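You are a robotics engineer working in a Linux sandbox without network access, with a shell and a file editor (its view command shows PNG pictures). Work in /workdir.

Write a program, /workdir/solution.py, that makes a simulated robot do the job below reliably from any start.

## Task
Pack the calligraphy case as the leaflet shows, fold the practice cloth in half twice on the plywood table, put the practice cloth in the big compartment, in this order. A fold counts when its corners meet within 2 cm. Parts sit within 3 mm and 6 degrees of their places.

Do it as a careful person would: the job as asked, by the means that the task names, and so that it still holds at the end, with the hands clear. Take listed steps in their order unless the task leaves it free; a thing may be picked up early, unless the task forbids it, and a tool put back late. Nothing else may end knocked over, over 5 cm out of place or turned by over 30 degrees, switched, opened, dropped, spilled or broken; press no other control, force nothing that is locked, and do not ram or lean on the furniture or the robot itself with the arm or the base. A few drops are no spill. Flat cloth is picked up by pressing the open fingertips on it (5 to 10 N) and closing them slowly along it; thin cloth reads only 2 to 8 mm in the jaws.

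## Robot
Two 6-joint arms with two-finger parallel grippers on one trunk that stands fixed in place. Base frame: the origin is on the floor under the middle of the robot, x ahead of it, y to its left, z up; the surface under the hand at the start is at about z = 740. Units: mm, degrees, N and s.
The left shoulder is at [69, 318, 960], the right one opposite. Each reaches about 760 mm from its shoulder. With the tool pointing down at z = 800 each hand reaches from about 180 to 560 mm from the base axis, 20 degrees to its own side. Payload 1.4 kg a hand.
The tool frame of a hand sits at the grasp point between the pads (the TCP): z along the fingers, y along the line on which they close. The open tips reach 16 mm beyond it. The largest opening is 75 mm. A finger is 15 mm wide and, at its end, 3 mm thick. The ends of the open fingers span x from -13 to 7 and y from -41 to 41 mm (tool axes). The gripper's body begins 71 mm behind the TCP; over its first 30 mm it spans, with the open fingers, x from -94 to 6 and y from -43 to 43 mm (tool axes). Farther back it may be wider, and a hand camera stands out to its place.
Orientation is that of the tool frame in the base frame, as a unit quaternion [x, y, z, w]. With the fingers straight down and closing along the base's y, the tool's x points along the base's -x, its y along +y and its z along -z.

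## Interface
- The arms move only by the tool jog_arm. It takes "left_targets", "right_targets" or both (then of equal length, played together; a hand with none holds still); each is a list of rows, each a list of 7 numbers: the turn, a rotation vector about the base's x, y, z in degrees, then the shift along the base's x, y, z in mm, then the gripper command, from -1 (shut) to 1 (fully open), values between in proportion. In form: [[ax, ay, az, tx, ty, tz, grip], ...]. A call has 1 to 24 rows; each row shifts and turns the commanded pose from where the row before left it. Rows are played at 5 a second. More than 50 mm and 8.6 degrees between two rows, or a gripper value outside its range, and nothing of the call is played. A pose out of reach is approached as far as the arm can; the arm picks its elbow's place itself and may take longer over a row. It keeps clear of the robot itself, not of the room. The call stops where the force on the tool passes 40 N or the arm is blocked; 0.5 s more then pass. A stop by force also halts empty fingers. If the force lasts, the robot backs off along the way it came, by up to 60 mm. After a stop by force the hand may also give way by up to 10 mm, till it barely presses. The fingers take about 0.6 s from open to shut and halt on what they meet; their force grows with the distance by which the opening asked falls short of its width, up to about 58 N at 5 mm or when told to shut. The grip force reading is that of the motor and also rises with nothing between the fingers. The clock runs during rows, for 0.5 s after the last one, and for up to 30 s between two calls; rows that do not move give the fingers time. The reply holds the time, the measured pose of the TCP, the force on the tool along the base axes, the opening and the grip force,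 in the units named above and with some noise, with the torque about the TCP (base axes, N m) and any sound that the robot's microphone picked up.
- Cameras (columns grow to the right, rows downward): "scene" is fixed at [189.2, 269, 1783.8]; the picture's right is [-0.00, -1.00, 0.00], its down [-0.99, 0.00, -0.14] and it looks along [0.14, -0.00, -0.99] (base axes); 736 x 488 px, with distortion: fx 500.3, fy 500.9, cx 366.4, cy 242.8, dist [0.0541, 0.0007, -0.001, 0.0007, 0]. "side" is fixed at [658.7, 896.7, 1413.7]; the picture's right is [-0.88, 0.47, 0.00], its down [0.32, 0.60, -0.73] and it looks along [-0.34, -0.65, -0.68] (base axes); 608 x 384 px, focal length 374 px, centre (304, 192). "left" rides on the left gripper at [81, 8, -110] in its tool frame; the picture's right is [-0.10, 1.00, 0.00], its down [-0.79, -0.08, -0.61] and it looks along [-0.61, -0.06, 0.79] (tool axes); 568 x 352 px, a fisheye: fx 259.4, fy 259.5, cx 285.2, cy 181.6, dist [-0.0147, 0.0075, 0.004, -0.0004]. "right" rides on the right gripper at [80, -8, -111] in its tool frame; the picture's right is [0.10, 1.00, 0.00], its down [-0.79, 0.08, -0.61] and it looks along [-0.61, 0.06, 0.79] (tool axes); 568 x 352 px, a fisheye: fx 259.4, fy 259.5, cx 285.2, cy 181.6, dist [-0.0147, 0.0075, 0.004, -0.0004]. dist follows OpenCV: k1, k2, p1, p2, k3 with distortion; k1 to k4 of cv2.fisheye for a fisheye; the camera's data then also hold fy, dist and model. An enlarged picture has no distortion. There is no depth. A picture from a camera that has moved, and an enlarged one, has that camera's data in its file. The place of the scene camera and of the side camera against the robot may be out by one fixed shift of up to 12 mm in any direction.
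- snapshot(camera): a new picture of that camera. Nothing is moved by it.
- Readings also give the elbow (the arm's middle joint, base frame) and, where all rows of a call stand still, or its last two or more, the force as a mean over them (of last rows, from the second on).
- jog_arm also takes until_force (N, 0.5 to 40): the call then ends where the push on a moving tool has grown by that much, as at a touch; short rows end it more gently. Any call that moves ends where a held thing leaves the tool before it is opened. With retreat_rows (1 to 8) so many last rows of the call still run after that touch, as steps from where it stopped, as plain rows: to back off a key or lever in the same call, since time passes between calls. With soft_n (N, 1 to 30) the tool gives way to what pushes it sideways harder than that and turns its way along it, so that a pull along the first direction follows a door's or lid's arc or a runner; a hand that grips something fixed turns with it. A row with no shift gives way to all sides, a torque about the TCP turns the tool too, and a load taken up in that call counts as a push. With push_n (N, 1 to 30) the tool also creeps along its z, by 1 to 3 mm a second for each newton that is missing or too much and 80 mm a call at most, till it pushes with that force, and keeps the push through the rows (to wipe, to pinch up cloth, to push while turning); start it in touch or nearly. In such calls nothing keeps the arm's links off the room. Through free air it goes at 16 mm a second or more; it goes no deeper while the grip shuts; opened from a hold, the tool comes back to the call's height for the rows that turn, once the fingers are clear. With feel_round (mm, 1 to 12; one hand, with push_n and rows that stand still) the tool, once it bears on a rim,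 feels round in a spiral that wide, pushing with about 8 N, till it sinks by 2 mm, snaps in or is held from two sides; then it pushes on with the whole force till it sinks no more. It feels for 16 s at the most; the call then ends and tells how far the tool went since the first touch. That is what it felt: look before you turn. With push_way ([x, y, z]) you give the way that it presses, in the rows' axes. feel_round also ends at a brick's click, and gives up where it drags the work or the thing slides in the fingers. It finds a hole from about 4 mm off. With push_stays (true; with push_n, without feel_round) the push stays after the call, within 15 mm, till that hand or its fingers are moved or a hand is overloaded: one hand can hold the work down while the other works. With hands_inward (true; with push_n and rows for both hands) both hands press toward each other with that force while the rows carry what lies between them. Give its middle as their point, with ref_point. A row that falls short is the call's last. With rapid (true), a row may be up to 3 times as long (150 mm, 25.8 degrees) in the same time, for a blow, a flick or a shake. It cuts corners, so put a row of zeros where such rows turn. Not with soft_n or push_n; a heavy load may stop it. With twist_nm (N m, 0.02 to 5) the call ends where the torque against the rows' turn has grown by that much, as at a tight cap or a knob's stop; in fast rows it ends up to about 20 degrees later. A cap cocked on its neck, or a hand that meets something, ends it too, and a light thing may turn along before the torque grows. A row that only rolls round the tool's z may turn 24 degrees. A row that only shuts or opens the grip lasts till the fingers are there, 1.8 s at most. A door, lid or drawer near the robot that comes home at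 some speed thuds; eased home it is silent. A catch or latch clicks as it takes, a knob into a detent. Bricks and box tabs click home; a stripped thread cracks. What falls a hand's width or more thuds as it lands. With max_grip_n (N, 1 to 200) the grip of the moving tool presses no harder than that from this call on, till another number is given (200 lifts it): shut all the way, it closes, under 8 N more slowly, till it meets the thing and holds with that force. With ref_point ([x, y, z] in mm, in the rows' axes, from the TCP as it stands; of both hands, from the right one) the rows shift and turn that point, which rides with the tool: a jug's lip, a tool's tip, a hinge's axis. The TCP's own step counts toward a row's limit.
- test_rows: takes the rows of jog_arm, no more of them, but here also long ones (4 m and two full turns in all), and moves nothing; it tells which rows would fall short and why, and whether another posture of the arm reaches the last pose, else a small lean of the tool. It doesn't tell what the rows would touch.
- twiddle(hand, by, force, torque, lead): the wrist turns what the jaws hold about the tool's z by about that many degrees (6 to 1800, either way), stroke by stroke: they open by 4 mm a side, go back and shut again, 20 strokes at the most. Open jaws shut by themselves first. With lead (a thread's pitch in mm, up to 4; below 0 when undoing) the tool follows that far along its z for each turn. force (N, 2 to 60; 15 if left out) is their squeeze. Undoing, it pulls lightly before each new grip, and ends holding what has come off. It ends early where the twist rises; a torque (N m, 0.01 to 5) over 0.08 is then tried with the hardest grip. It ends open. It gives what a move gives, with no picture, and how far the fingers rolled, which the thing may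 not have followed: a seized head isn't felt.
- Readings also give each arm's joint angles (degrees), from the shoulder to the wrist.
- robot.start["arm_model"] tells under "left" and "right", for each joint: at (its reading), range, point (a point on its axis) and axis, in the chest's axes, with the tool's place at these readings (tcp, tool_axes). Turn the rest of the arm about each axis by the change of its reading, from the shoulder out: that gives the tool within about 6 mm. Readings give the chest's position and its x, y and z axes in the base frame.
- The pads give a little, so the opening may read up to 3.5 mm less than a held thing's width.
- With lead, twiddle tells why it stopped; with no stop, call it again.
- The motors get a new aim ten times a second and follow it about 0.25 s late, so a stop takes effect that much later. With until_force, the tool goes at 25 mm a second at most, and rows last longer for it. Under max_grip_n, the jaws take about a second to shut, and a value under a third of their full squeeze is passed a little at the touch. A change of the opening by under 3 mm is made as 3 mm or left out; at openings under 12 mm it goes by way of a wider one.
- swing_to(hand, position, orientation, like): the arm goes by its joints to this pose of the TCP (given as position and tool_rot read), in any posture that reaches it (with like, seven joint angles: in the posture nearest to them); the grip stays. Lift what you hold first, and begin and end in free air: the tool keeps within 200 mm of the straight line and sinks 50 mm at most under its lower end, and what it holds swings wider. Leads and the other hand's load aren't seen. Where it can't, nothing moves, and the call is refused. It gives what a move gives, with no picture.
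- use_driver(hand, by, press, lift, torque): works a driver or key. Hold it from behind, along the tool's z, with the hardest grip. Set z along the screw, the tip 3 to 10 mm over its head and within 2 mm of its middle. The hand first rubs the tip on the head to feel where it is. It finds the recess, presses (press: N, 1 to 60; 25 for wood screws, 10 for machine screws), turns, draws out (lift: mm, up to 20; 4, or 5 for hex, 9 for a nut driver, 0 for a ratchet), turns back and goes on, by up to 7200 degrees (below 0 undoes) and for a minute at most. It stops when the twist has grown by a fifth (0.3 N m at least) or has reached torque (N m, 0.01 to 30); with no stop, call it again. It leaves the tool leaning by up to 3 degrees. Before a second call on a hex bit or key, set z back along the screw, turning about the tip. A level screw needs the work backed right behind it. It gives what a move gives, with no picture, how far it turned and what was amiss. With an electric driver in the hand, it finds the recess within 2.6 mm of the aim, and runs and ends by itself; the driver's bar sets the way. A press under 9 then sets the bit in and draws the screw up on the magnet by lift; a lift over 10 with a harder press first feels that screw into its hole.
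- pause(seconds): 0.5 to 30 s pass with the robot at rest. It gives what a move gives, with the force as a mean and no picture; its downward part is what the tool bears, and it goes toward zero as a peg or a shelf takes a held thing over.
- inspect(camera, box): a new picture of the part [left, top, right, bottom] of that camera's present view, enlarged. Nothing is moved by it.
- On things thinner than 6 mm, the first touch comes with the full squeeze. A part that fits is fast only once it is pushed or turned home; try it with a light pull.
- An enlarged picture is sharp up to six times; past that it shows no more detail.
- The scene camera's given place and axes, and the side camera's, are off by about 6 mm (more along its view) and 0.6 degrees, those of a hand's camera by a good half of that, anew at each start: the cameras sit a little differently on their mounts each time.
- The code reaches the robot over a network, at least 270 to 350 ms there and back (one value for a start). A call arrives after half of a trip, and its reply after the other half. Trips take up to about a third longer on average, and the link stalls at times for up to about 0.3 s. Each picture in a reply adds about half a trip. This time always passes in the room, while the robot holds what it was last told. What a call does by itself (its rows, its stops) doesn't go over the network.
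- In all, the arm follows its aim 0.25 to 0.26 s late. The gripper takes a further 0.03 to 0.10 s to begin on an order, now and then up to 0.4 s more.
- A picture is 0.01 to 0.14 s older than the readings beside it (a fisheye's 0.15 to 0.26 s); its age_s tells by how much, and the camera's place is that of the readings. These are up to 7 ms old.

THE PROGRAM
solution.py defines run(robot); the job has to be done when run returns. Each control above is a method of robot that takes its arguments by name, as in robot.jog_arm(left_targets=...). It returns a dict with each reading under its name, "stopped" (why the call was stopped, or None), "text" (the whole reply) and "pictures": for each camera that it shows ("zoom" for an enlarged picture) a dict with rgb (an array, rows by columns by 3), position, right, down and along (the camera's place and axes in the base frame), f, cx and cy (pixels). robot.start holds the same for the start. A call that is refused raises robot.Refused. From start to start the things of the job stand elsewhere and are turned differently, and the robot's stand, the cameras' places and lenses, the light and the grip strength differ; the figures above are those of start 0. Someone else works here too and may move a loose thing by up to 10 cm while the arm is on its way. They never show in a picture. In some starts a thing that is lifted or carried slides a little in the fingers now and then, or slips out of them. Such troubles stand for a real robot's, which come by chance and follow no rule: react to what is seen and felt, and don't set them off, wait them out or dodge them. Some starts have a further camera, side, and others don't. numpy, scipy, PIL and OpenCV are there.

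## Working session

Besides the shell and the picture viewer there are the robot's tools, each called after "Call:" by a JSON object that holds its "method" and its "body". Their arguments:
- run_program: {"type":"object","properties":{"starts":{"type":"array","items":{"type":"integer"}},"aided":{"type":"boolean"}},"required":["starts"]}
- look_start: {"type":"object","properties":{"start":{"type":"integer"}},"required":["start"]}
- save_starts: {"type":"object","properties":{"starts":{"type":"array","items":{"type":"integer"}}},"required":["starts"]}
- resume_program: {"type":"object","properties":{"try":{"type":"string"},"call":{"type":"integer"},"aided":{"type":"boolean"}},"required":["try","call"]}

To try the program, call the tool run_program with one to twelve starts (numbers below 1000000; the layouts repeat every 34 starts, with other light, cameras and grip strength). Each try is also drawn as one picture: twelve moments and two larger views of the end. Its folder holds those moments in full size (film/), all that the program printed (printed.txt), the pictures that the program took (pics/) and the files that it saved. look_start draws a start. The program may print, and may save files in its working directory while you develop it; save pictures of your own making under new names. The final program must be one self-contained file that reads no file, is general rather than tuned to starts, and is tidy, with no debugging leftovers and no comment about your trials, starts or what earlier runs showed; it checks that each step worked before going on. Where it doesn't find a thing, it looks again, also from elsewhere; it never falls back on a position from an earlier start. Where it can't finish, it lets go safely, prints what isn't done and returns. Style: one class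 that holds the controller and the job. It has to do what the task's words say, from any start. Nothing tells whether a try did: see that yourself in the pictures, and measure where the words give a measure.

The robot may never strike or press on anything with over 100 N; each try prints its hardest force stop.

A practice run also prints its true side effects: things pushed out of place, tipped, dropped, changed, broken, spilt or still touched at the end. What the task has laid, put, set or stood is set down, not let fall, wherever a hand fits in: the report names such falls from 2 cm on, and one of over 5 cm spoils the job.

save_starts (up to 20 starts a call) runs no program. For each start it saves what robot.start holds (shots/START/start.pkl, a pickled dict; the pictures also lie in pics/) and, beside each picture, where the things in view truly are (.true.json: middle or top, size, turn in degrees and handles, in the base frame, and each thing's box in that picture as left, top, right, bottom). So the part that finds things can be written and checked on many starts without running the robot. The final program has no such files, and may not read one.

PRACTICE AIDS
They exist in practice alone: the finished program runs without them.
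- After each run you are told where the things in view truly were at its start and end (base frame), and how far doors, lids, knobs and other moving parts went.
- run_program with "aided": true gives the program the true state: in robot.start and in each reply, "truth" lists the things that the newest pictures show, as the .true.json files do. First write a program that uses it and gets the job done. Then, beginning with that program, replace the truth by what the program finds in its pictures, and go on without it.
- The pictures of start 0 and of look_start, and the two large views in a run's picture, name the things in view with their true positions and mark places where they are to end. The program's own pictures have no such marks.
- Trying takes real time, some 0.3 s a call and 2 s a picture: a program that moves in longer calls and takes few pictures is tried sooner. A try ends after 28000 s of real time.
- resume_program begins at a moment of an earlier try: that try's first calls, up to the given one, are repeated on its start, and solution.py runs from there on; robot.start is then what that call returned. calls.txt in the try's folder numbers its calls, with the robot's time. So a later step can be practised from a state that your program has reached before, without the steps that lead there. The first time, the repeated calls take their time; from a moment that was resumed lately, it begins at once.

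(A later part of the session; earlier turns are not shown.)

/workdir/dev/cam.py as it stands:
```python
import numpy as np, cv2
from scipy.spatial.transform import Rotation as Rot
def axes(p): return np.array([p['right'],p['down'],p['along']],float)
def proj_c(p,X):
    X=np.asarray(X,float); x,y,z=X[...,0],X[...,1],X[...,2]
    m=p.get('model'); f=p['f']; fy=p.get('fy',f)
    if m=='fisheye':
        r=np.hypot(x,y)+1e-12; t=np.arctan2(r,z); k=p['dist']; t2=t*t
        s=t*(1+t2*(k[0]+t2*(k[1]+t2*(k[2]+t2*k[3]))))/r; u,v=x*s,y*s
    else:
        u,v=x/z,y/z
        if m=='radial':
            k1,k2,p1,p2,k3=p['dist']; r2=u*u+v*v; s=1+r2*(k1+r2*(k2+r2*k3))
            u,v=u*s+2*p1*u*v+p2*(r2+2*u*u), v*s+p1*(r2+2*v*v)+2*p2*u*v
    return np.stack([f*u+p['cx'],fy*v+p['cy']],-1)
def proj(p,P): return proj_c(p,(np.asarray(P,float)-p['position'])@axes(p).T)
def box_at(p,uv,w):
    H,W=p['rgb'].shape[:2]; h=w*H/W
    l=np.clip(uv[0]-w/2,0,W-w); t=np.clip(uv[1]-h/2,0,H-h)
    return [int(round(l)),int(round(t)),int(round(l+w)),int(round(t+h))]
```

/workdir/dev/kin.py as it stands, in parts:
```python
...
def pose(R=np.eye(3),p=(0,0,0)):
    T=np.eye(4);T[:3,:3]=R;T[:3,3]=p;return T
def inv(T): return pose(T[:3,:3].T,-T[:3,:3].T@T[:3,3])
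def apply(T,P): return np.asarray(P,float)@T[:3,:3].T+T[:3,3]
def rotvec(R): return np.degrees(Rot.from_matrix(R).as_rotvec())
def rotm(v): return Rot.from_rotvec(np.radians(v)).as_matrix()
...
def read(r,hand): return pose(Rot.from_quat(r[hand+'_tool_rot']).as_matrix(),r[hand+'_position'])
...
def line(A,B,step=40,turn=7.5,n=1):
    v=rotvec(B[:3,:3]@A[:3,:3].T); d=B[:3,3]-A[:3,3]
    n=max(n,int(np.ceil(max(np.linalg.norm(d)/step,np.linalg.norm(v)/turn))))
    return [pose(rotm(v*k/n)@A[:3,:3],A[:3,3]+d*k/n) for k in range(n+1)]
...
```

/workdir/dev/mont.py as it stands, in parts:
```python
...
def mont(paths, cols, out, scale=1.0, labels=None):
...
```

View /workdir/view/a.png

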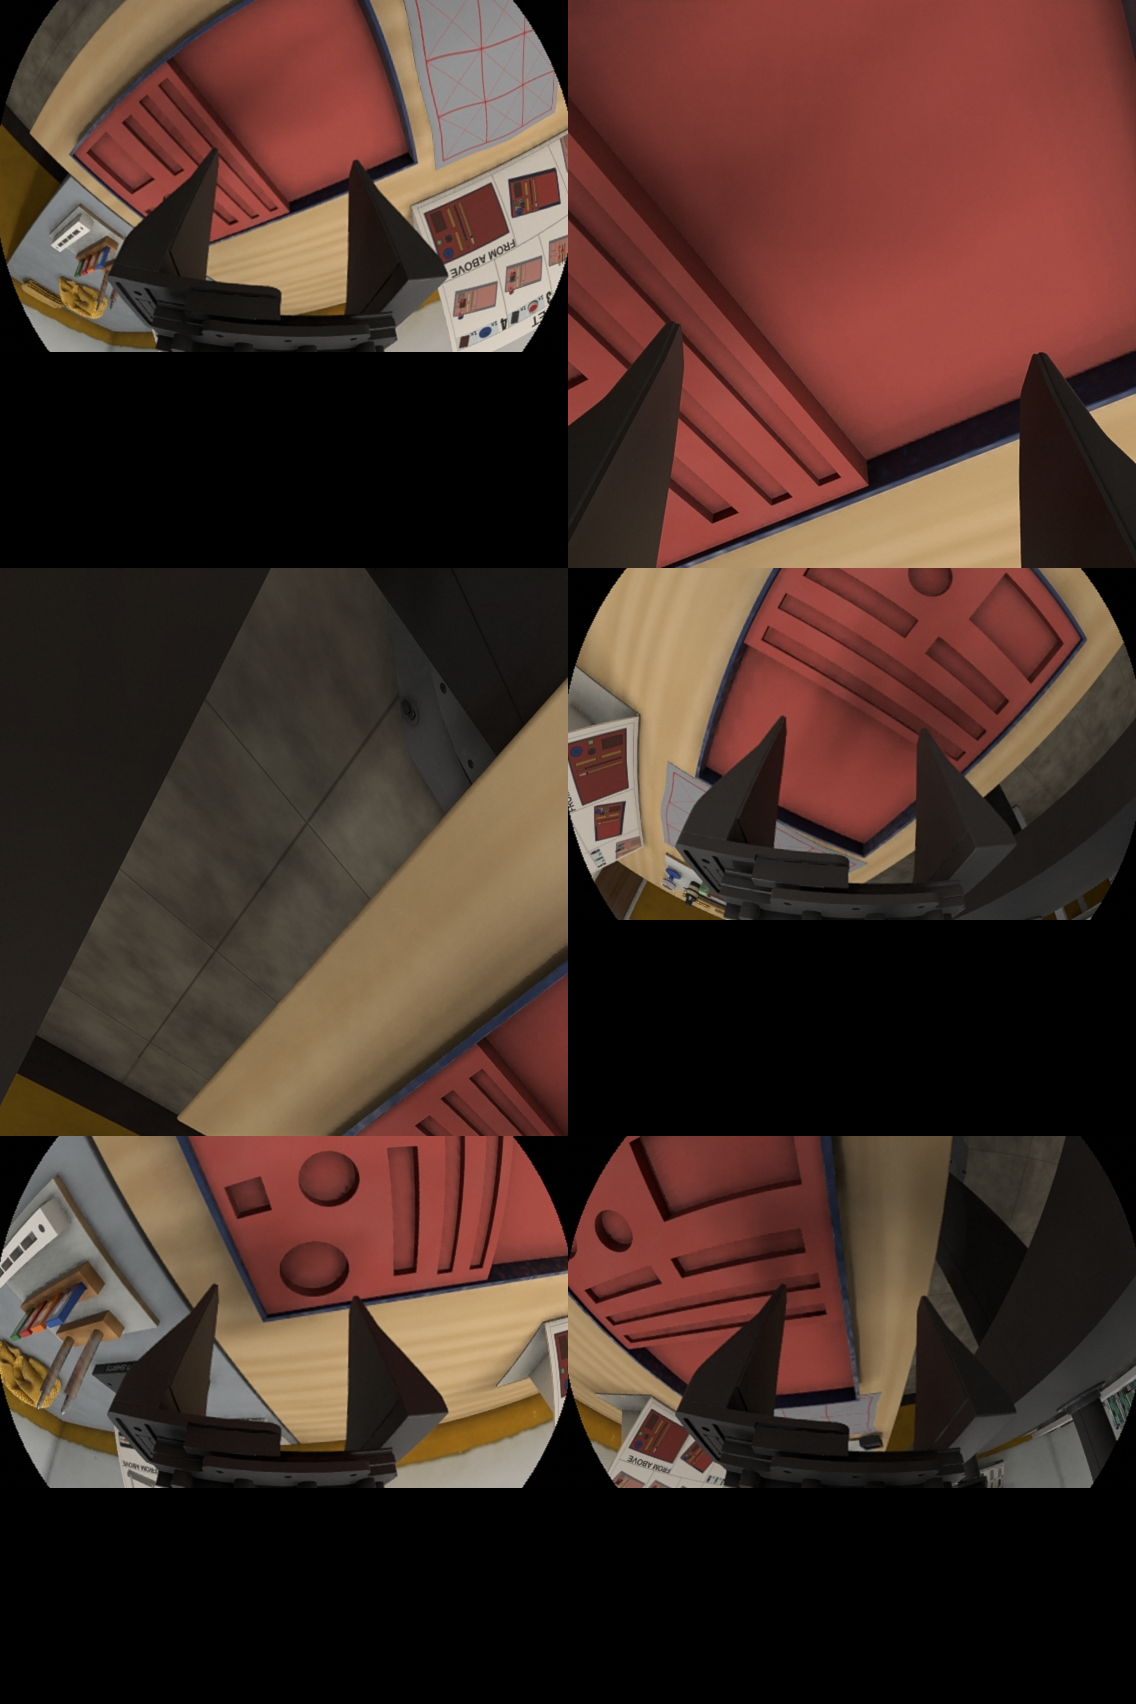

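```bash
cd /workdir; cat >> dev/cam.py <<'E'
def ortho(p,x0,x1,y0,y1,z,res):
    xs=np.arange(x1,x0,-res); ys=np.arange(y1,y0,-res)
    P=np.stack([*np.meshgrid(xs,ys,indexing='ij'),np.full((len(xs),len(ys)),z)],-1)
    uv=proj(p,P).astype(np.float32)-0.5
    return cv2.remap(p['rgb'],uv[...,0],uv[...,1],cv2.INTER_LINEAR)
E
python3 -c "
import sys,pickle; sys.path.insert(0,'dev')
from cam import *
cc,d=pickle.load(open('runs/006_start27/cal.pkl','rb'))
p=d[7][1]; print(p['position'],p['f'],cc)
im=ortho(p,cc[0]-140,cc[0]+140,cc[1]-210,cc[1]+210,762,1/3)[:,:,::-1].copy()
for x in range(-140,141,20): cv2.line(im,(0,(140-x)*3),(15,(140-x)*3),(0,255,255)); cv2.putText(im,str(x),(16,(140-x)*3+4),0,.4,(0,255,255))
for y in range(-200,201,20): cv2.line(im,((210-y)*3,0),((210-y)*3,15),(0,255,255)); cv2.putText(im,str(y),((210-y)*3-10,26),0,.4,(0,255,255))
cv2.imwrite('view/a.png',im)
"
```

```text
[ 544.1   77.5 1777.9] 1344.8 [ 398. -190.  753.]
```

View /workdir/view/a.png

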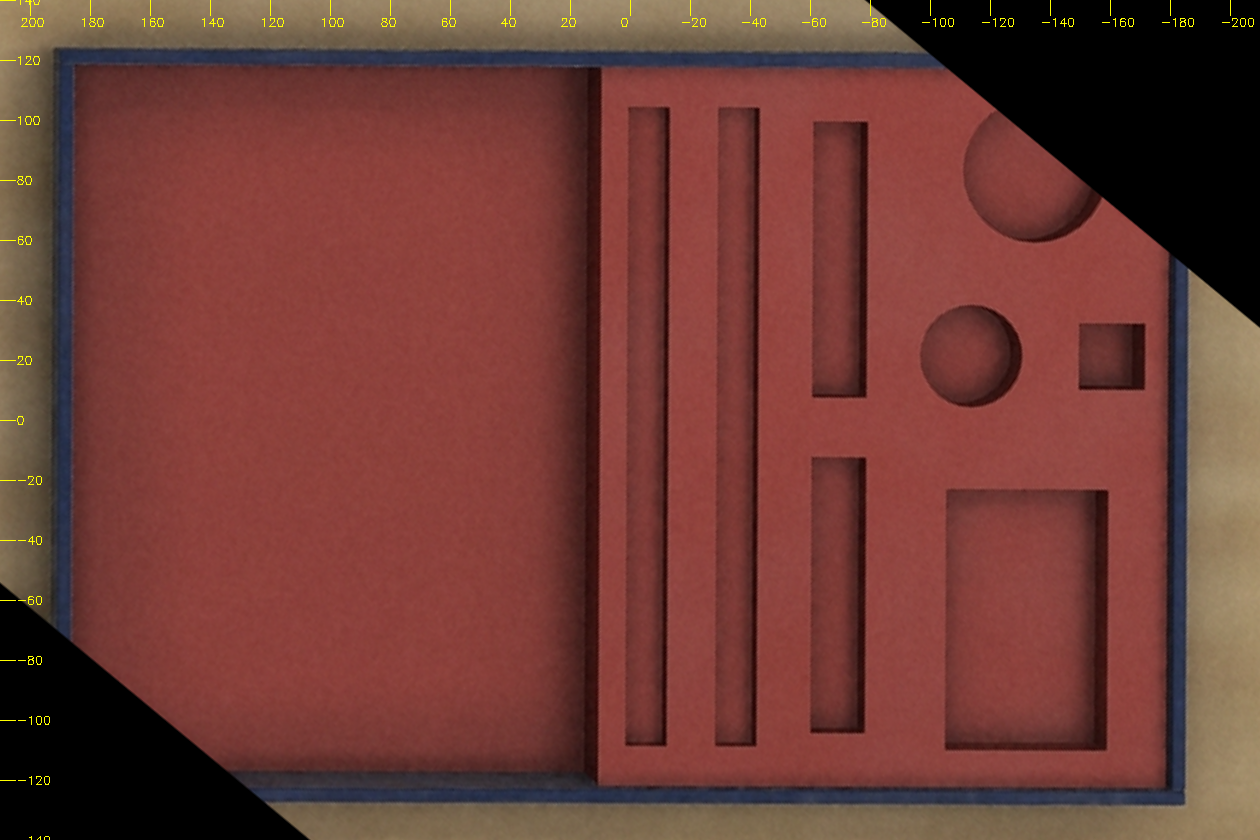

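```bash
cd /workdir; cat > dev/vis.py <<'E'
import numpy as np, cv2
from scipy.spatial import ConvexHull
from kin import *
from cam import proj_c
def unit(v): return v/np.maximum(np.linalg.norm(v,axis=-1,keepdims=True),1e-9)
def block(x,y,z0,z1,c=(0,0)): return np.array([[c[0]+a*x/2,c[1]+b*y/2,z] for z in(z0,z1) for a,b in((1,1),(-1,1),(-1,-1),(1,-1))])
def rect(x,y,z,c=(0,0)): return block(x,y,z,z,c)[:4]
def ring(r,z,c=(0,0),n=32):
    a=np.arange(n)*2*np.pi/n; return np.stack([c[0]+r*np.cos(a),c[1]+r*np.sin(a),np.full(n,float(z))],1)
def turned(*prof,n=32): return np.vstack([ring(r,z,n=n) for r,z in prof])
class Shape:
    """solids: convex point sets; marks: (closed polygon, face normal or None for radial, polarity)"""
    def __init__(s,solids=(),marks=(),edges=True):
        s.solids=[];E=[];s.points=np.vstack(list(solids)) if len(solids) else np.zeros((0,3)); s.hulls=[np.asarray(x,float) for x in solids]
        for k,P in enumerate(s.hulls):
            h=ConvexHull(P); s.solids.append(np.unique(h.equations.round(5),axis=0))
            if not edges: continue
            for i,(tri,nb) in enumerate(zip(h.simplices,h.neighbors)):
                for m,j in enumerate(nb):
                    n1,n2=h.equations[i,:3],h.equations[j,:3]
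                    if j>i and n1@n2<0.9999:
                        a,b=np.delete(tri,m); E.append([*P[a],*P[b],*n1,*n2,n1@n2<0.9,0,k])
        for k,(P,n,pol) in enumerate(marks):
            for a,b in zip(P,np.roll(P,-1,0)):
                m=unit((a+b)*[1,1,0]) if n is None else n
                E.append([*a,*b,*m,*m,1,pol,100+k])
        E=np.array(E,float).reshape(-1,15)
        s.a,s.b,s.n1,s.n2,s.sharp,s.pol,s.tag=E[:,:3],E[:,3:6],E[:,6:9],E[:,9:12],E[:,12]>0,E[:,13],E[:,14].astype(int)
    def hides(s,eye,P,slack=0.4):
        d=P-eye; L=np.linalg.norm(d,axis=1); d=d/L[:,None]; out=np.zeros(len(P),bool)
        for eq in s.solids:
            num=-(eq[:,:3]@eye+eq[:,3]+0.05); den=d@eq[:,:3].T
            den=np.where(np.abs(den)<1e-9,1e-9,den); t=num/den
            t0=np.where(den<0,t,-np.inf).max(1); t1=np.where(den>0,t,np.inf).min(1)
            out|=(t0<t1)&(t0<L-slack)&(t1>0)
        return out
    def samples(s,eye,step):
        v=unit(eye-s.a); f1=(v*s.n1).sum(1); f2=(v*s.n2).sum(1)
        sil=(f1>0)!=(f2>0); keep=np.nonzero(sil|(s.sharp&(f1>0.05)&(f2>0.05)))[0]
        L=np.linalg.norm(s.b-s.a,axis=1)[keep]; n=np.maximum(1,np.round(L/step)).astype(int)
        e=np.repeat(keep,n); t=(np.arange(n.sum())-np.repeat(np.cumsum(n)-n,n)+.5)/np.repeat(n,n)
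        P=s.a[e]+(s.b-s.a)[e]*t[:,None]; ok=~s.hides(eye,P)
        return P[ok],e[ok],t[ok],sil[e[ok]]
class View:
    def __init__(s,p,T=None):
        s.p={k:v for k,v in p.items() if k!='rgb'}; s.rgb=p['rgb']; s.h,s.w=s.rgb.shape[:2]
        R=np.array([p['right'],p['down'],p['along']],float).T; U,_,Vt=np.linalg.svd(R)
        s.given=pose(U@Vt,p['position']); s.T=s.given.copy() if T is None else T
        s.img=cv2.GaussianBlur(np.sqrt(s.rgb.astype(np.float32)/255),(0,0),0.7)
    def pix(s,X): return proj_c(s.p,X)-PIX
    def project(s,P): return s.pix(apply(inv(s.T),P))
    def at(s,uv,img=None):
        uv=uv.astype(np.float32); return cv2.remap(s.img if img is None else img,uv[...,0],uv[...,1],cv2.INTER_LINEAR,borderMode=cv2.BORDER_REPLICATE)
    def inside(s,uv,m=3):
        ok=(uv[:,0]>m)&(uv[:,1]>m)&(uv[:,0]<s.w-1-m)&(uv[:,1]<s.h-1-m)
        if s.p.get('model')=='fisheye': ok&=np.hypot(uv[:,0]-s.p['cx'],uv[:,1]-s.p['cy'])<s.p['f']*1.08-m
        return ok
PIX=0.5
def outline(view,shape,T,step,blockers=()):
    C=inv(view.T)@T; eye=inv(C)[:3,3]
    P,e,t,sil=shape.samples(eye,step)
    X=apply(C,P); ok=X[:,2]>20
    for sh,Tb in blockers:
        B=inv(Tb); ok&=~sh.hides(apply(B,view.T[:3,3]),apply(B@T,P))
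    P,e,t,sil,X=P[ok],e[ok],t[ok],sil[ok],X[ok]
    uv=view.pix(X); d=view.pix(X+unit(shape.b-shape.a)[e]@C[:3,:3].T*0.1)-uv
    n=unit(d)[:,::-1]*[1,-1]; ok=view.inside(uv)
    return dict(P=P[ok],e=e[ok],t=t[ok],sil=sil[ok],uv=uv[ok],n=n[ok],pol=shape.pol[e[ok]])
def seek(view,o,reach,least=0.006):
    ts=np.arange(-reach-1,reach+1.01,0.5); n=o['n']; tg=n[:,::-1]*[1,-1]
    if not len(n): return np.zeros(0),np.zeros(0)
    prof=sum(view.at(o['uv'][:,None]+ts[None,:,None]*n[:,None]+k*tg[:,None]) for k in(-1.2,0,1.2))/3
    g=prof[:,2:]-prof[:,:-2]; ts=ts[1:-1]
    mag=np.linalg.norm(g,axis=2)
    mag=np.where(o['pol'][:,None]*g.sum(2)<0,0,mag)
    mid=mag[:,1:-1]; peak=(mid>=mag[:,:-2])&(mid>mag[:,2:])&(mid>least)
    sc=np.where(peak,np.sqrt(mid)*np.exp(-0.5*(ts[1:-1]/(0.7*reach))**2),0); k=sc.argmax(1); i=np.arange(len(k))
    a,b,c=mag[i,k],mag[i,k+1],mag[i,k+2]
    off=ts[k+1]+0.25*(a-c)/np.minimum(a-2*b+c,-1e-9)
    w=np.where(sc[i,k]>0,np.minimum(1,b/0.03),0)
    return np.where(w>0,off,0),w
def draw(view,items,scale=1):
    im=cv2.resize(view.rgb[:,:,::-1],None,fx=scale,fy=scale,interpolation=cv2.INTER_CUBIC)
    for sh,T,*b in items:
        for u in outline(view,sh,T,1.5,*b)['uv']: cv2.circle(im,tuple(int(round(x*16)) for x in (u+.5)*scale-.5),8,(0,255,0),-1,cv2.LINE_AA,4)
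    return im
def twist(x): return pose(rotm(x[:3]),x[3:6])
def log6(T): return np.r_[rotvec(T[:3,:3]),T[:3,3]]
def jac(view,X,n):
    G=np.stack([((view.pix(X+d*0.05)-view.pix(X))*n).sum(1)/0.05 for d in np.eye(3)],1); return G
def fit_camera(view,items,reaches,sig=(3,3,3,10,10,10),blockers=(),step=4):
    T0=view.T.copy(); W=np.diag(1/np.square(sig))
    for reach in reaches:
        Ps,ns,gs,ws=[],[],[],[]
        for sh,T in items:
            o=outline(view,sh,T,step,list(blockers)+[x for x in items if x[0] is not sh]); off,w=seek(view,o,reach)
            Ps.append(apply(T,o['P']));ns.append(o['n']);gs.append(o['uv']+off[:,None]*o['n']);ws.append(w)
        P,n,goal,w=map(np.concatenate,(Ps,ns,gs,ws))
        if len(P)<10: return 0,9
        for it in range(4):
            X=apply(inv(view.T),P); r=((goal-view.pix(X))*n).sum(1); G=jac(view,X,n)
            J=-np.hstack([np.radians(np.cross(X,G)),G]); c=max(0.5,reach/(3+it))
            ww=w/(1+(r/c)**2)**2/max(0.5,c)**2
            x=np.linalg.solve((J.T*ww)@J+W,(J.T*ww)@r-W@log6(inv(T0)@view.T)); view.T=view.T@twist(x)
    r=((goal-view.project(P))*n).sum(1); good=(w>0)&(np.abs(r)<1)
    return good.mean(),np.sqrt((r[good]**2).mean()),len(P)
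def shift_search(view,items,span,blockers=(),step=6):
    O=[outline(view,sh,T,step,blockers) for sh,T in items]
    uv,n,pol=(np.concatenate([o[k] for o in O]) for k in('uv','n','pol'))
    im=cv2.GaussianBlur(view.img,(0,0),1.0); gx=cv2.Sobel(im,cv2.CV_32F,1,0)/8; gy=cv2.Sobel(im,cv2.CV_32F,0,1)/8
    d=np.arange(-span,span+1,1.5); D=np.stack(np.meshgrid(d,d),-1).reshape(-1,2)
    q=uv[None]+D[:,None]; g=view.at(q,gx)*n[None,:,:1]+view.at(q,gy)*n[None,:,1:]
    m=np.linalg.norm(g,axis=2); m=np.where(pol*g.sum(2)<0,0,m); sc=np.tanh(m/0.02).mean(1)
    b=D[sc.argmax()]; f=view.p['f']; view.T=view.T@twist(np.degrees([b[1]/f,-b[0]/f,0,0,0,0]))
    return b,sc.max()
E
cat > dev/fitcase.py <<'E'
import sys,pickle; sys.path.insert(0,'/workdir/dev')
from vis import *; from mont import mont
np.set_printoptions(precision=2,suppress=True,linewidth=200)
UP=np.array([0,0,1.])
g0=np.array([0,-9,212,14, 0,-39,212,14, 56,-72.5,92,18, -56,-72.5,92,18, -64.5,-135,87,54, 23.5,-164,22,22, 85,-138,24, 24,-117,17, 22, 376,250,5.])
def case(g):
    z=g[30]; M=[(rect(g[4*i+2],g[4*i+3],z,g[4*i:4*i+2]),UP,-1) for i in range(6)]+[(ring(g[26+3*i],z,g[24+3*i:26+3*i]),UP,-1) for i in range(2)]
    return Shape([block(g[32],g[31],0,26)],M)
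FING=Shape([np.array([[x,s*y,z] for x,y,z in [(9,35,19),(-15,35,19),(9,43,19),(-15,43,19),(12,35,-71),(-70,35,-71),(12,65,-60),(-70,65,-60)]]) for s in(1,-1)]+[block(120,130,-120,-62,(-44,0))],edges=False)
if __name__=='__main__':
  V=[]
  for s in [0,27]:
    cc,d=pickle.load(open(f'/workdir/runs/006_start{s}/cal.pkl','rb')); Tc=pose(p=[cc[0],cc[1],740]); sh=case(g0)
    for k,x in enumerate(d):
        if x[0] in('left','right') or k==7:
            v=View(x[1]); bl=[(FING,read(x[2],x[0]))] if k!=7 else []
            if len(outline(v,sh,Tc,4,bl)['uv'])<250: continue
            b=shift_search(v,[(sh,Tc)],30,bl)
            if bl: bl=[(FING,v.T@inv(v.given)@read(x[2],x[0]))]
            q=fit_camera(v,[(sh,Tc)],[10,7,5,3,2],blockers=bl)
            print(s,k,x[0],b[0],np.round(q,2),log6(inv(v.given)@v.T)); V.append((s,k,v,Tc,bl,q))
  pickle.dump(V,open('/workdir/dev/V.pkl','wb'))
  mont([draw(v,[(sh,Tc,bl)]) for s,k,v,Tc,bl,q in V[:6]],2,'/workdir/view/a.png')
E
time python3 dev/fitcase.py | head -50
```

```text
0 7 zoom [30.  3.] [  0.97   0.24 486.  ] [ 0.12 -0.83  0.04 -2.24  0.84 11.96]
0 21 right [ 4.5 12. ] [  0.65   0.38 269.  ] [ 3.45 -1.49 -1.62  6.64  4.85  1.6 ]
0 26 right [ 7.5 -9. ] [  0.53   0.56 284.  ] [ 0.47  0.06 -0.16 -9.12 10.26 -5.03]
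0 28 right [6. 9.] [  0.53   0.49 316.  ] [ 1.98 -3.17 -1.39 14.52  0.82 -7.82]
0 29 right [ 3. 12.] [  0.93   0.35 242.  ] [ 5.76 -1.13 -1.36  6.24 16.74 -3.67]
0 32 right [ 0.  10.5] [  0.53   0.42 252.  ] [ 2.07  0.02 -0.   -1.41 -3.54  2.77]
0 50 right [-7.5 12. ] [  0.78   0.39 245.  ] [  5.36   4.93   3.2  -16.9   29.04 -12.7 ]
0 51 right [ 0. 12.] [  0.6    0.45 273.  ] [  2.19  -1.89  -1.25  10.06   0.51 -10.72]
0 58 left [ 0.  -7.5] [  0.65   0.49 246.  ] [-1.99 -2.79  1.23 13.07  2.66 10.5 ]
0 59 left [-7.5 -3. ] [  0.5    0.51 282.  ] [-0.67  1.69  0.76 -0.88 -0.46 -2.16]
0 64 left [ -1.5 -12. ] [  0.57   0.5  318.  ] [-4.99 -0.79  2.08  1.64 -9.16  1.54]
0 69 left [21. -3.] [  0.87   0.39 282.  ] [ -2.45  -3.58   2.42   8.55  -0.63 -12.48]
0 71 left [15. -6.] [  0.5    0.55 347.  ] [ 0.5  -5.03 -1.02  7.52  2.94 13.15]
0 74 left [ -9.  -19.5] [  0.53   0.44 296.  ] [ -6.12   0.8    2.11   6.22 -11.12  -3.25]
27 7 zoom [ 3. -6.] [  1.    0.2 289. ] [ 0.26 -0.15 -0.19  0.47  6.39 -4.19]
27 14 right [ 7.5 -9. ] [  0.87   0.35 294.  ] [-0.76 -0.83 -1.   -3.28 10.23 -6.39]
27 18 right [-13.5   1.5] [  0.76   0.36 343.  ] [-0.9   1.83 -0.36  7.98 -6.42 -0.13]
27 29 right [ 0. -6.] [  0.98   0.2  294.  ] [-3.25 -1.01 -1.39  8.04 -3.96 -8.08]
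27 36 right [ -4.5 -15. ] [  0.74   0.33 355.  ] [-4.36  1.24  1.08 -3.43 -4.22 -2.89]
27 51 right [-13.5  10.5] [  0.85   0.36 277.  ] [ 1.04  3.85  0.06 -4.39 -5.46  1.86]
27 59 left [-7.5  6. ] [  0.95   0.22 264.  ] [ 0.42  1.15  1.96  2.03  2.12 -1.13]
27 60 left [-7.5  4.5] [  0.98   0.18 333.  ] [ 1.27  1.14  0.4   3.64  2.46 -0.76]
27 61 left [-6.  6.] [  0.98   0.22 346.  ] [ 1.1   0.94  1.66  1.46  2.94 -3.51]
27 66 left [-4.5  9. ] [  0.82   0.31 245.  ] [ 2.24 -0.04  1.18  3.13  2.45 -1.31]
27 67 left [ 4.5 12. ] [  0.9    0.33 248.  ] [ 1.7  -0.19 -1.31 -7.46  1.3  -3.27]
27 68 left [-4.5  3. ] [  0.94   0.44 143.  ] [ 1.67  0.21  1.49  8.75  7.66 -4.49]
27 75 left [-10.5   3. ] [  1.     0.19 290.  ] [ 0.19  1.44  2.1   2.1   2.82 -0.57]
27 77 left [-4.5  7.5] [  0.93   0.23 258.  ] [ 0.72  1.01  1.01  1.54 -2.42 -0.4 ]
real	0m5.115s
user	0m3.836s
sys	0m0.888s
```

View /workdir/view/a.png

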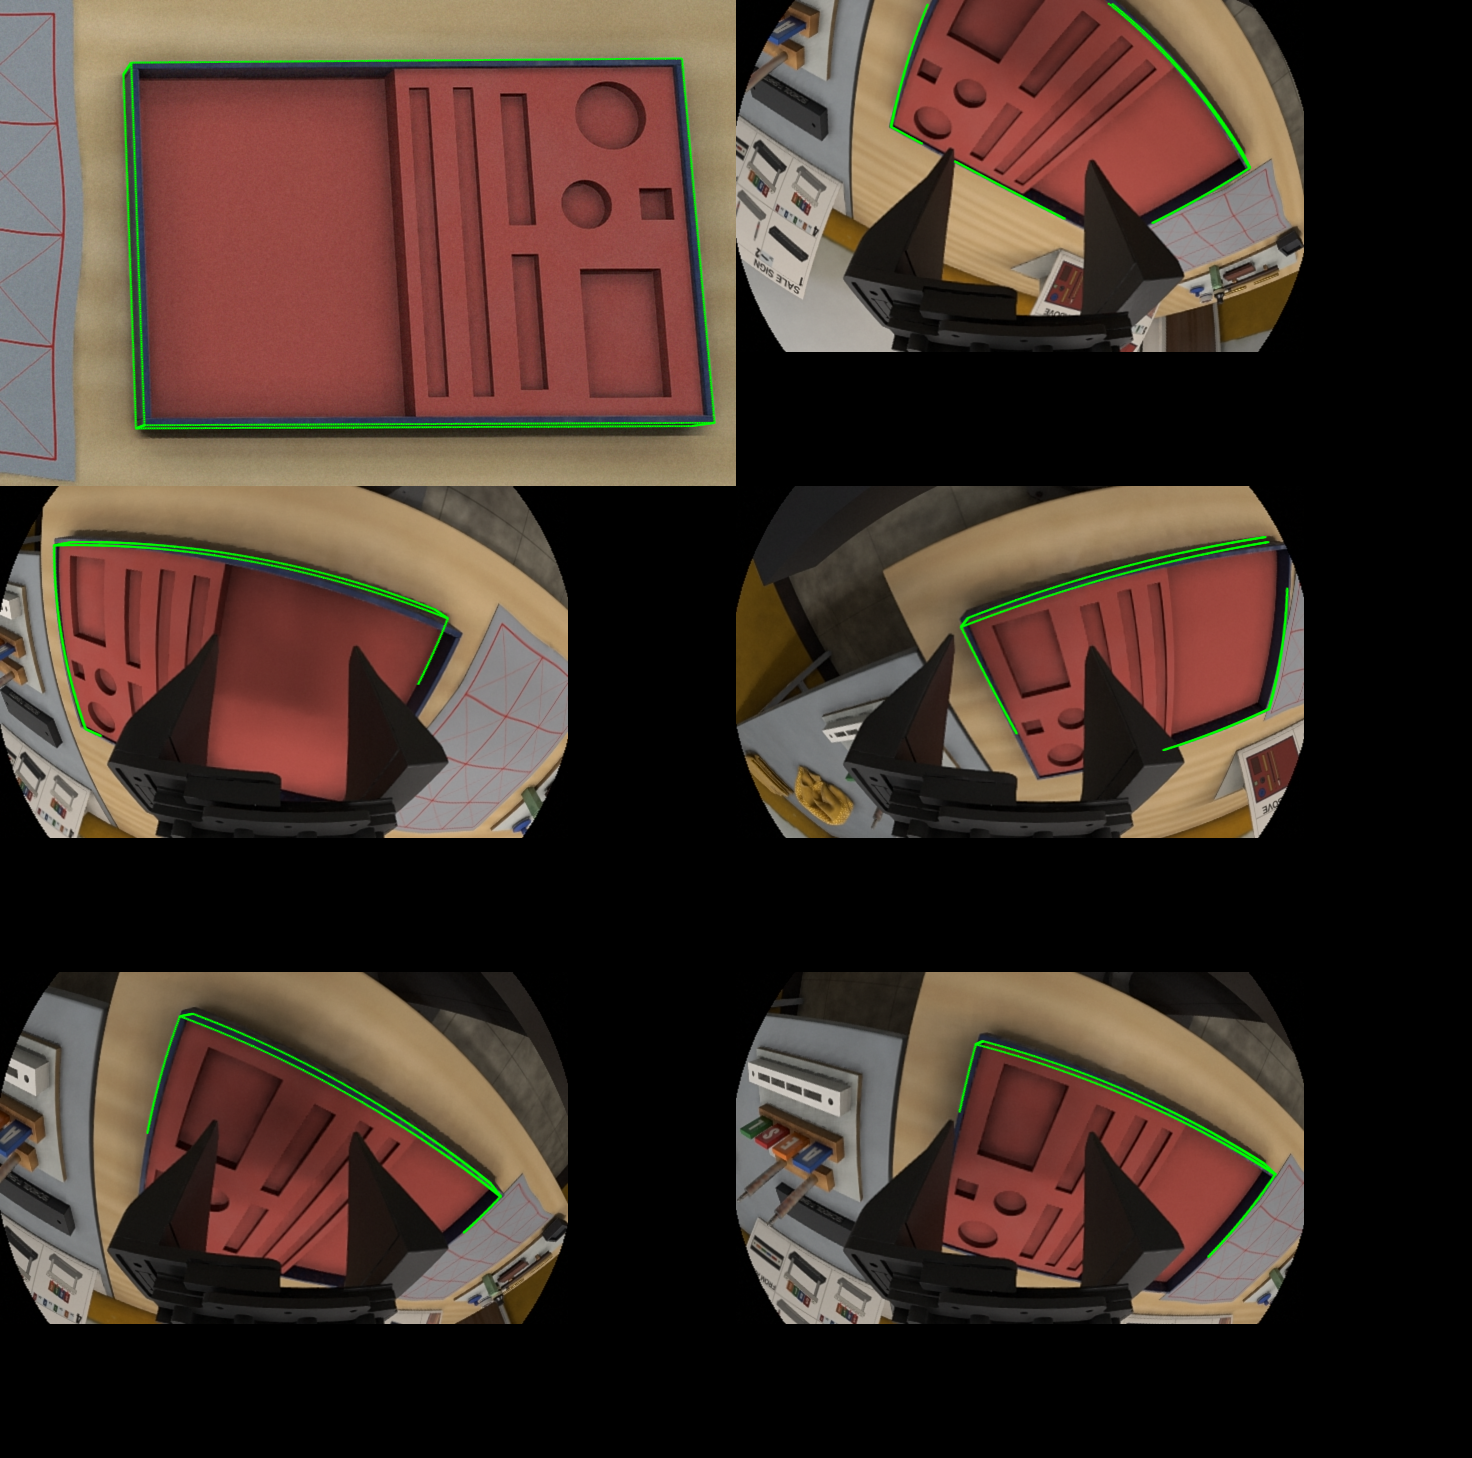

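```bash
cd /workdir; cat > dev/fitcase.py <<'E'
import sys,pickle; sys.path.insert(0,'/workdir/dev')
from vis import *; from mont import mont
np.set_printoptions(precision=2,suppress=True,linewidth=200)
UP=np.array([0,0,1.])
g0=np.array([0,-9,212,14, 0,-39,212,14, 56,-72.5,92,18, -56,-72.5,92,18, -64.5,-135,87,54, 23.5,-164,22,22, 85,-138,24, 24,-117,17, 22, 376,250,5.,7.5,4])
def case(g):
    z=g[30]; M=[(rect(g[4*i+2],g[4*i+3],z,g[4*i:4*i+2]),UP,-1) for i in range(6)]+[(ring(g[26+3*i],z,g[24+3*i:26+3*i]),UP,-1) for i in range(2)]
    Y,X,t,e=g[31:35]
    S=[block(t,Y,0,26,(s*(X-t)/2,0)) for s in(1,-1)]+[block(X-2*t,t,0,26,(0,s*(Y-t)/2)) for s in(1,-1)]
    S+=[block(X-2*t,e+Y/2-t,0,z,(0,(e-Y/2+t)/2)),block(X-2*t,Y/2-t-e,0,g[35],(0,(e+Y/2-t)/2))]
    return Shape(S,M)
FING=Shape([np.array([[x,s*y,z] for x,y,z in [(9,35,19),(-15,35,19),(9,43,19),(-15,43,19),(12,35,-71),(-70,35,-71),(12,65,-60),(-70,65,-60)]]) for s in(1,-1)]+[block(120,130,-120,-62,(-44,0))],edges=False)
if __name__=='__main__':
  V=[]; rng=np.random.default_rng(0)
  for s in [0,27]:
    cc,d=pickle.load(open(f'/workdir/runs/006_start{s}/cal.pkl','rb')); Tc=pose(p=[cc[0],cc[1],740]); sh=case(g0)
    for k,x in enumerate(d):
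        if x[0] in('left','right') or k==7:
            v=View(x[1]); M=inv(v.given)@read(x[2],x[0]) if k!=7 else None
            bl=lambda:[(FING,v.T@M)] if k!=7 else []
            if len(outline(v,sh,Tc,4,bl())['uv'])<300: continue
            best=None
            for tr in range(12):
                v.T=v.given@twist(rng.normal(size=6)*[2,2,2,4,4,6]*(tr>0))
                b=shift_search(v,[(sh,Tc)],30,bl(),step=10)
                q=fit_camera(v,[(sh,Tc)],[10,7,5,4,3],blockers=bl(),step=6)
                q=fit_camera(v,[(sh,Tc)],[3,2],blockers=bl())
                if best is None or q[0]>best[0][0]: best=(q,v.T.copy())
                if q[0]>0.85: break
            q,v.T=best
            print(s,k,x[0],tr,np.round(q,2),log6(inv(v.given)@v.T)); V.append((s,k,v,Tc,bl(),q,x))
  pickle.dump(V,open('/workdir/dev/V.pkl','wb'))
  mont([draw(v,[(sh,Tc,bl)]) for s,k,v,Tc,bl,q,x in V[1:5]],2,'/workdir/view/a.png')
E
time python3 dev/fitcase.py > dev/o.txt; awk 'NR%3==0' dev/o.txt
```

```text
0 13 right 0 [  0.99   0.41 836.  ] [ 1.55  3.26  1.05 -7.46 -4.    5.09]
0 16 right 0 [  0.91   0.37 957.  ] [ 2.56  0.4  -2.04 -3.08  5.6   6.62]
0 19 right 1 [  0.98   0.41 519.  ] [ 1.44 -0.14 -2.96  0.36 -0.03  5.  ]
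0 22 right 0 [  0.94   0.33 781.  ] [  3.2    2.53  -0.35 -11.15  -5.49   3.37]
0 25 right 0 [  0.87   0.38 876.  ] [ 2.27 -0.01 -2.38 -0.91  5.6   5.71]
0 28 right 11 [  0.85   0.41 971.  ] [ 1.7  -0.57 -2.73  2.16  2.8   6.12]
0 31 right 7 [   0.91    0.36 1062.  ] [-0.89 -0.3  -3.98 -3.11 -4.46 12.7 ]
0 34 right 0 [  0.92   0.4  767.  ] [ 1.8   2.6   0.63 -9.15 -4.04  2.63]
0 37 right 0 [  0.91   0.42 696.  ] [ 2.85  2.3   0.5  -8.79 -2.08  3.16]
0 40 right 0 [  0.98   0.41 729.  ] [-0.5  -1.06 -2.93  2.48 -6.21  5.95]
0 43 right 11 [  0.82   0.37 730.  ] [-0.61 -1.11 -3.18 -2.16 -0.26  7.66]
0 46 right 0 [  0.95   0.42 952.  ] [ 1.9   2.78  0.82 -9.47 -4.7   1.25]
0 49 right 0 [  0.88   0.37 988.  ] [ 2.18  2.46  1.59 -6.68 -3.71  4.42]
0 52 left 11 [  0.77   0.43 739.  ] [-3.5  -3.21  0.94  0.77 -5.67 -6.81]
0 58 left 11 [   0.81    0.44 1212.  ] [-3.02 -0.97  4.46 -4.69 -1.19  6.05]
0 61 left 11 [   0.65    0.48 1254.  ] [ -1.33   3.     5.67 -22.35  11.11 -17.32]
0 64 left 11 [   0.68    0.42 1140.  ] [-2.22 -0.26  4.49 -3.54  2.92  4.14]
0 68 left 11 [  0.57   0.47 721.  ] [ 0.46  0.28  5.34 -0.97 -0.69  1.82]
0 71 left 3 [   0.88    0.44 1033.  ] [-4.41 -2.4   2.9  -2.35 -7.89  6.67]
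0 75 left 7 [  0.9    0.47 909.  ] [-0.68 -0.35  5.34 -2.33 11.4  11.07]
27 7 zoom 0 [   0.88    0.45 1266.  ] [ 0.12 -0.24 -0.12  2.05  4.81 -0.44]
27 14 right 1 [   0.88    0.35 1136.  ] [-1.1  -1.75 -1.96  8.01  4.77 -7.65]
27 17 right 11 [  0.81   0.36 921.  ] [ 1.79 -1.47 -1.98  5.13 11.74 -0.94]
27 20 right 11 [  0.75   0.32 603.  ] [ 2.01 -0.8  -2.02  2.18  9.2  -1.39]
27 23 right 0 [  0.9    0.38 721.  ] [-0.56 -2.83 -1.53 10.19  4.28 -6.01]
27 26 right 0 [   0.9     0.35 1106.  ] [-2.31  3.28 -0.06 -7.1  -5.34 -9.57]
27 29 right 0 [   0.92    0.4  1085.  ] [-3.11 -1.09 -1.45  7.72 -4.58 -5.54]
27 32 right 0 [  0.95   0.4  693.  ] [-2.46 -2.16 -1.23 10.9  -0.43 -0.15]
27 35 right 6 [  0.86   0.37 963.  ] [ -1.42   2.65   1.81  -3.06  -0.59 -10.79]
27 38 right 11 [   0.82    0.38 1059.  ] [-3.73  2.12 -0.53 -1.49 -7.5  -5.25]
27 41 right 0 [  0.92   0.43 559.  ] [ 0.3  -0.78 -2.54  6.81  7.3  -5.11]
27 44 right 0 [   0.88    0.37 1008.  ] [-2.13 -0.77 -2.75  5.31 -0.06 -8.48]
27 47 right 0 [   0.91    0.37 1103.  ] [ -1.24   3.23   2.06  -4.71  -1.42 -10.08]
27 50 right 0 [   0.86    0.41 1151.  ] [-4.45 -0.04 -0.75  7.37 -9.09 -0.69]
27 55 left 0 [   0.9     0.31 1129.  ] [0.55 0.69 2.07 3.58 1.17 4.26]
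27 59 left 11 [   0.83    0.32 1011.  ] [0.64 0.95 1.92 2.34 1.99 1.91]
27 62 left 11 [  0.84   0.3  293.  ] [ 2.04 -0.31 -0.32  3.24  1.64 -5.55]
27 66 left 11 [  0.85   0.38 888.  ] [ 2.2   0.02  1.25  6.18 -2.72 -2.98]
27 70 left 2 [  0.87   0.27 831.  ] [-0.09  1.05  2.73  3.15 -0.71  4.65]
27 73 left 11 [  0.83   0.31 434.  ] [-0.33  1.28  2.02  7.72 -0.18 -6.83]
27 76 left 0 [   0.86    0.35 1031.  ] [ 1.04  0.9   1.34  1.43 -1.46  0.68]
real	1m55.019s
user	1m49.561s
sys	0m9.336s
```

View /workdir/view/a.png

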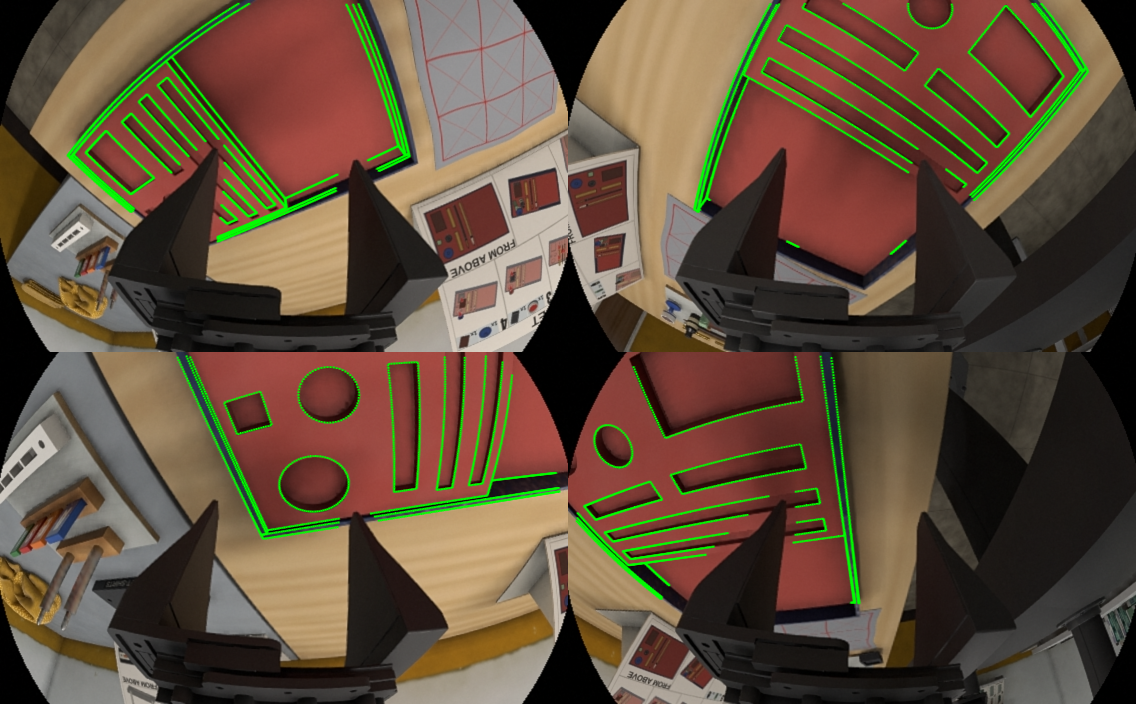

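```bash
cd /workdir; cat > dev/ba.py <<'E'
import sys,pickle; sys.path.insert(0,'/workdir/dev')
from vis import *
np.set_printoptions(precision=2,suppress=True,linewidth=200)
def allpts(S,M): return np.vstack(list(S)+[m[0] for m in M])
def geom_ba(fn,g,obs,reaches,free_cam,sig_g,step=3,sigp=(3,3,3,10,10,10)):
    """obs: list of [views, T, blockers]; free_cam: the camera pose is free, else the object pose"""
    g=g.astype(float).copy(); g00=g.copy(); ng=len(g)
    for reach in reaches:
        S,M=fn(g); sh=Shape(S,M); A=allpts(S,M)
        D=np.stack([(allpts(*fn(g+0.01*np.eye(ng)[i]))-A)/0.01 for i in range(ng)],-1)
        tags=np.concatenate([[k]*len(s) for k,s in enumerate(S)]+[[100+k]*len(m[0]) for k,m in enumerate(M)])
        idx=lambda Q:(np.linalg.norm(Q[:,None]-A[None],axis=2)+1e3*(sh.tag[:,None]!=tags[None])).argmin(1)
        ia,ib=idx(sh.a),idx(sh.b)
        H=np.diag(1/np.square(sig_g)*np.ones(ng)); bb=-H@(g-g00); keep=[]; R=[]
        for ob in obs:
            views,T,bl=ob; Jp=[];Jg=[];rr=[];ww=[]
            for v in views:
                o=outline(v,sh,T,step,bl); off,w=seek(v,o,reach*max(1,v.p['f']/3000))
                if len(off)==0: continue
                C=inv(v.T)@T; X=apply(C,o['P']); G=jac(v,X,o['n']); Go=G@C[:3,:3]
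                Jp.append(np.hstack([np.radians(np.cross(o['P'],Go)),Go]))
                dP=D[ia[o['e']]]*(1-o['t'])[:,None,None]+D[ib[o['e']]]*o['t'][:,None,None]
                Jg.append(np.einsum('ni,nig->ng',Go,dP)); c=max(0.5,reach/3); rr.append(off); ww.append(w/(1+(off/c)**2)**2/c**2)
            Jp,Jg,r,w=map(np.concatenate,(Jp,Jg,rr,ww)); R.append(r[w>0])
            Hpp=(Jp.T*w)@Jp+np.diag(1/np.square(sigp)); Hpg=(Jp.T*w)@Jg; bp=(Jp.T*w)@r; Hi=np.linalg.inv(Hpp)
            H+=(Jg.T*w)@Jg-Hpg.T@Hi@Hpg; bb+=(Jg.T*w)@r-Hpg.T@Hi@bp; keep.append((Hi,Hpg,bp))
        dg=np.linalg.solve(H,bb); g+=dg
        for ob,(Hi,Hpg,bp) in zip(obs,keep):
            x=Hi@(bp-Hpg@dg); T2=ob[1]@twist(x)
            if free_cam:
                for v in ob[0]: v.T=ob[1]@inv(T2)@v.T
            else: ob[1]=T2
        R=np.concatenate(R); 
    print('inl',(np.abs(R)<1).mean().round(3),'rms',np.sqrt((R[np.abs(R)<1]**2).mean()).round(3))
    return g
E
cat > dev/t1.py <<'E'
from ba import *
import fitcase
from fitcase import g0,UP
import vis
def fn(g):
    z=g[30]; M=[(rect(g[4*i+2],g[4*i+3],z,g[4*i:4*i+2]),UP,-1) for i in range(6)]+[(ring(g[26+3*i],z,g[24+3*i:26+3*i]),UP,-1) for i in range(2)]
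    Y,X,t,e=g[31:35]
    S=[block(t,Y,0,26,(s*(X-t)/2,0)) for s in(1,-1)]+[block(X-2*t,t,0,26,(0,s*(Y-t)/2)) for s in(1,-1)]
    S+=[block(X-2*t,e+Y/2-t,0,z,(0,(e-Y/2+t)/2)),block(X-2*t,Y/2-t-e,0,g[35],(0,(e+Y/2-t)/2))]
    return S,M
V=pickle.load(open('V.pkl','rb'))
sig=np.full(len(g0),3.); sig[31:33]=0.001
for gam in [0.5,1,1.5]:
    for x in V: x[2].img=cv2.GaussianBlur((x[2].rgb.astype(np.float32)/255)**gam,(0,0),0.7)
    obs=[[[v],Tc,bl] for s,k,v,Tc,bl,q,x in V if q[0]>0.8]
    g=geom_ba(fn,g0,obs,[3,3,2,2,2,2],True,sig,step=5)
    print(gam,g[:24].reshape(-1,4).round(2).tolist(),g[24:])
E
cd dev; time python3 t1.py
```

```text
inl 0.934 rms 0.281
0.5 [[0.01, -9.17, 213.77, 13.86], [0.03, -39.26, 213.76, 13.9], [56.14, -73.33, 92.2, 18.19], [-56.16, -73.34, 92.12, 18.16], [-64.21, -136.4, 87.19, 54.07], [24.07, -164.56, 21.72, 21.7]] [  86.19 -138.43   23.97   24.02 -117.38   16.93   21.93  376.    250.      4.3     6.91    4.36]
inl 0.937 rms 0.28
1 [[0.03, -9.2, 213.94, 13.96], [0.05, -39.3, 213.93, 14.0], [56.19, -73.38, 92.44, 18.3], [-56.14, -73.39, 92.31, 18.27], [-64.18, -136.46, 87.36, 54.2], [24.13, -164.62, 22.01, 21.91]] [  86.28 -138.51   24.07   24.08 -117.45   17.02   21.86  376.    250.      4.36    6.83    3.99]
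inl 0.94 rms 0.282
1.5 [[0.05, -9.22, 214.07, 14.06], [0.07, -39.32, 214.06, 14.09], [56.23, -73.41, 92.63, 18.42], [-56.12, -73.42, 92.48, 18.39], [-64.15, -136.51, 87.52, 54.32], [24.16, -164.65, 22.24, 22.09]] [  86.34 -138.56   24.16   24.12 -117.5    17.11   21.83  376.    250.      4.45    6.76    3.73]
real	0m17.246s
user	0m31.401s
sys	0m0.476s
```

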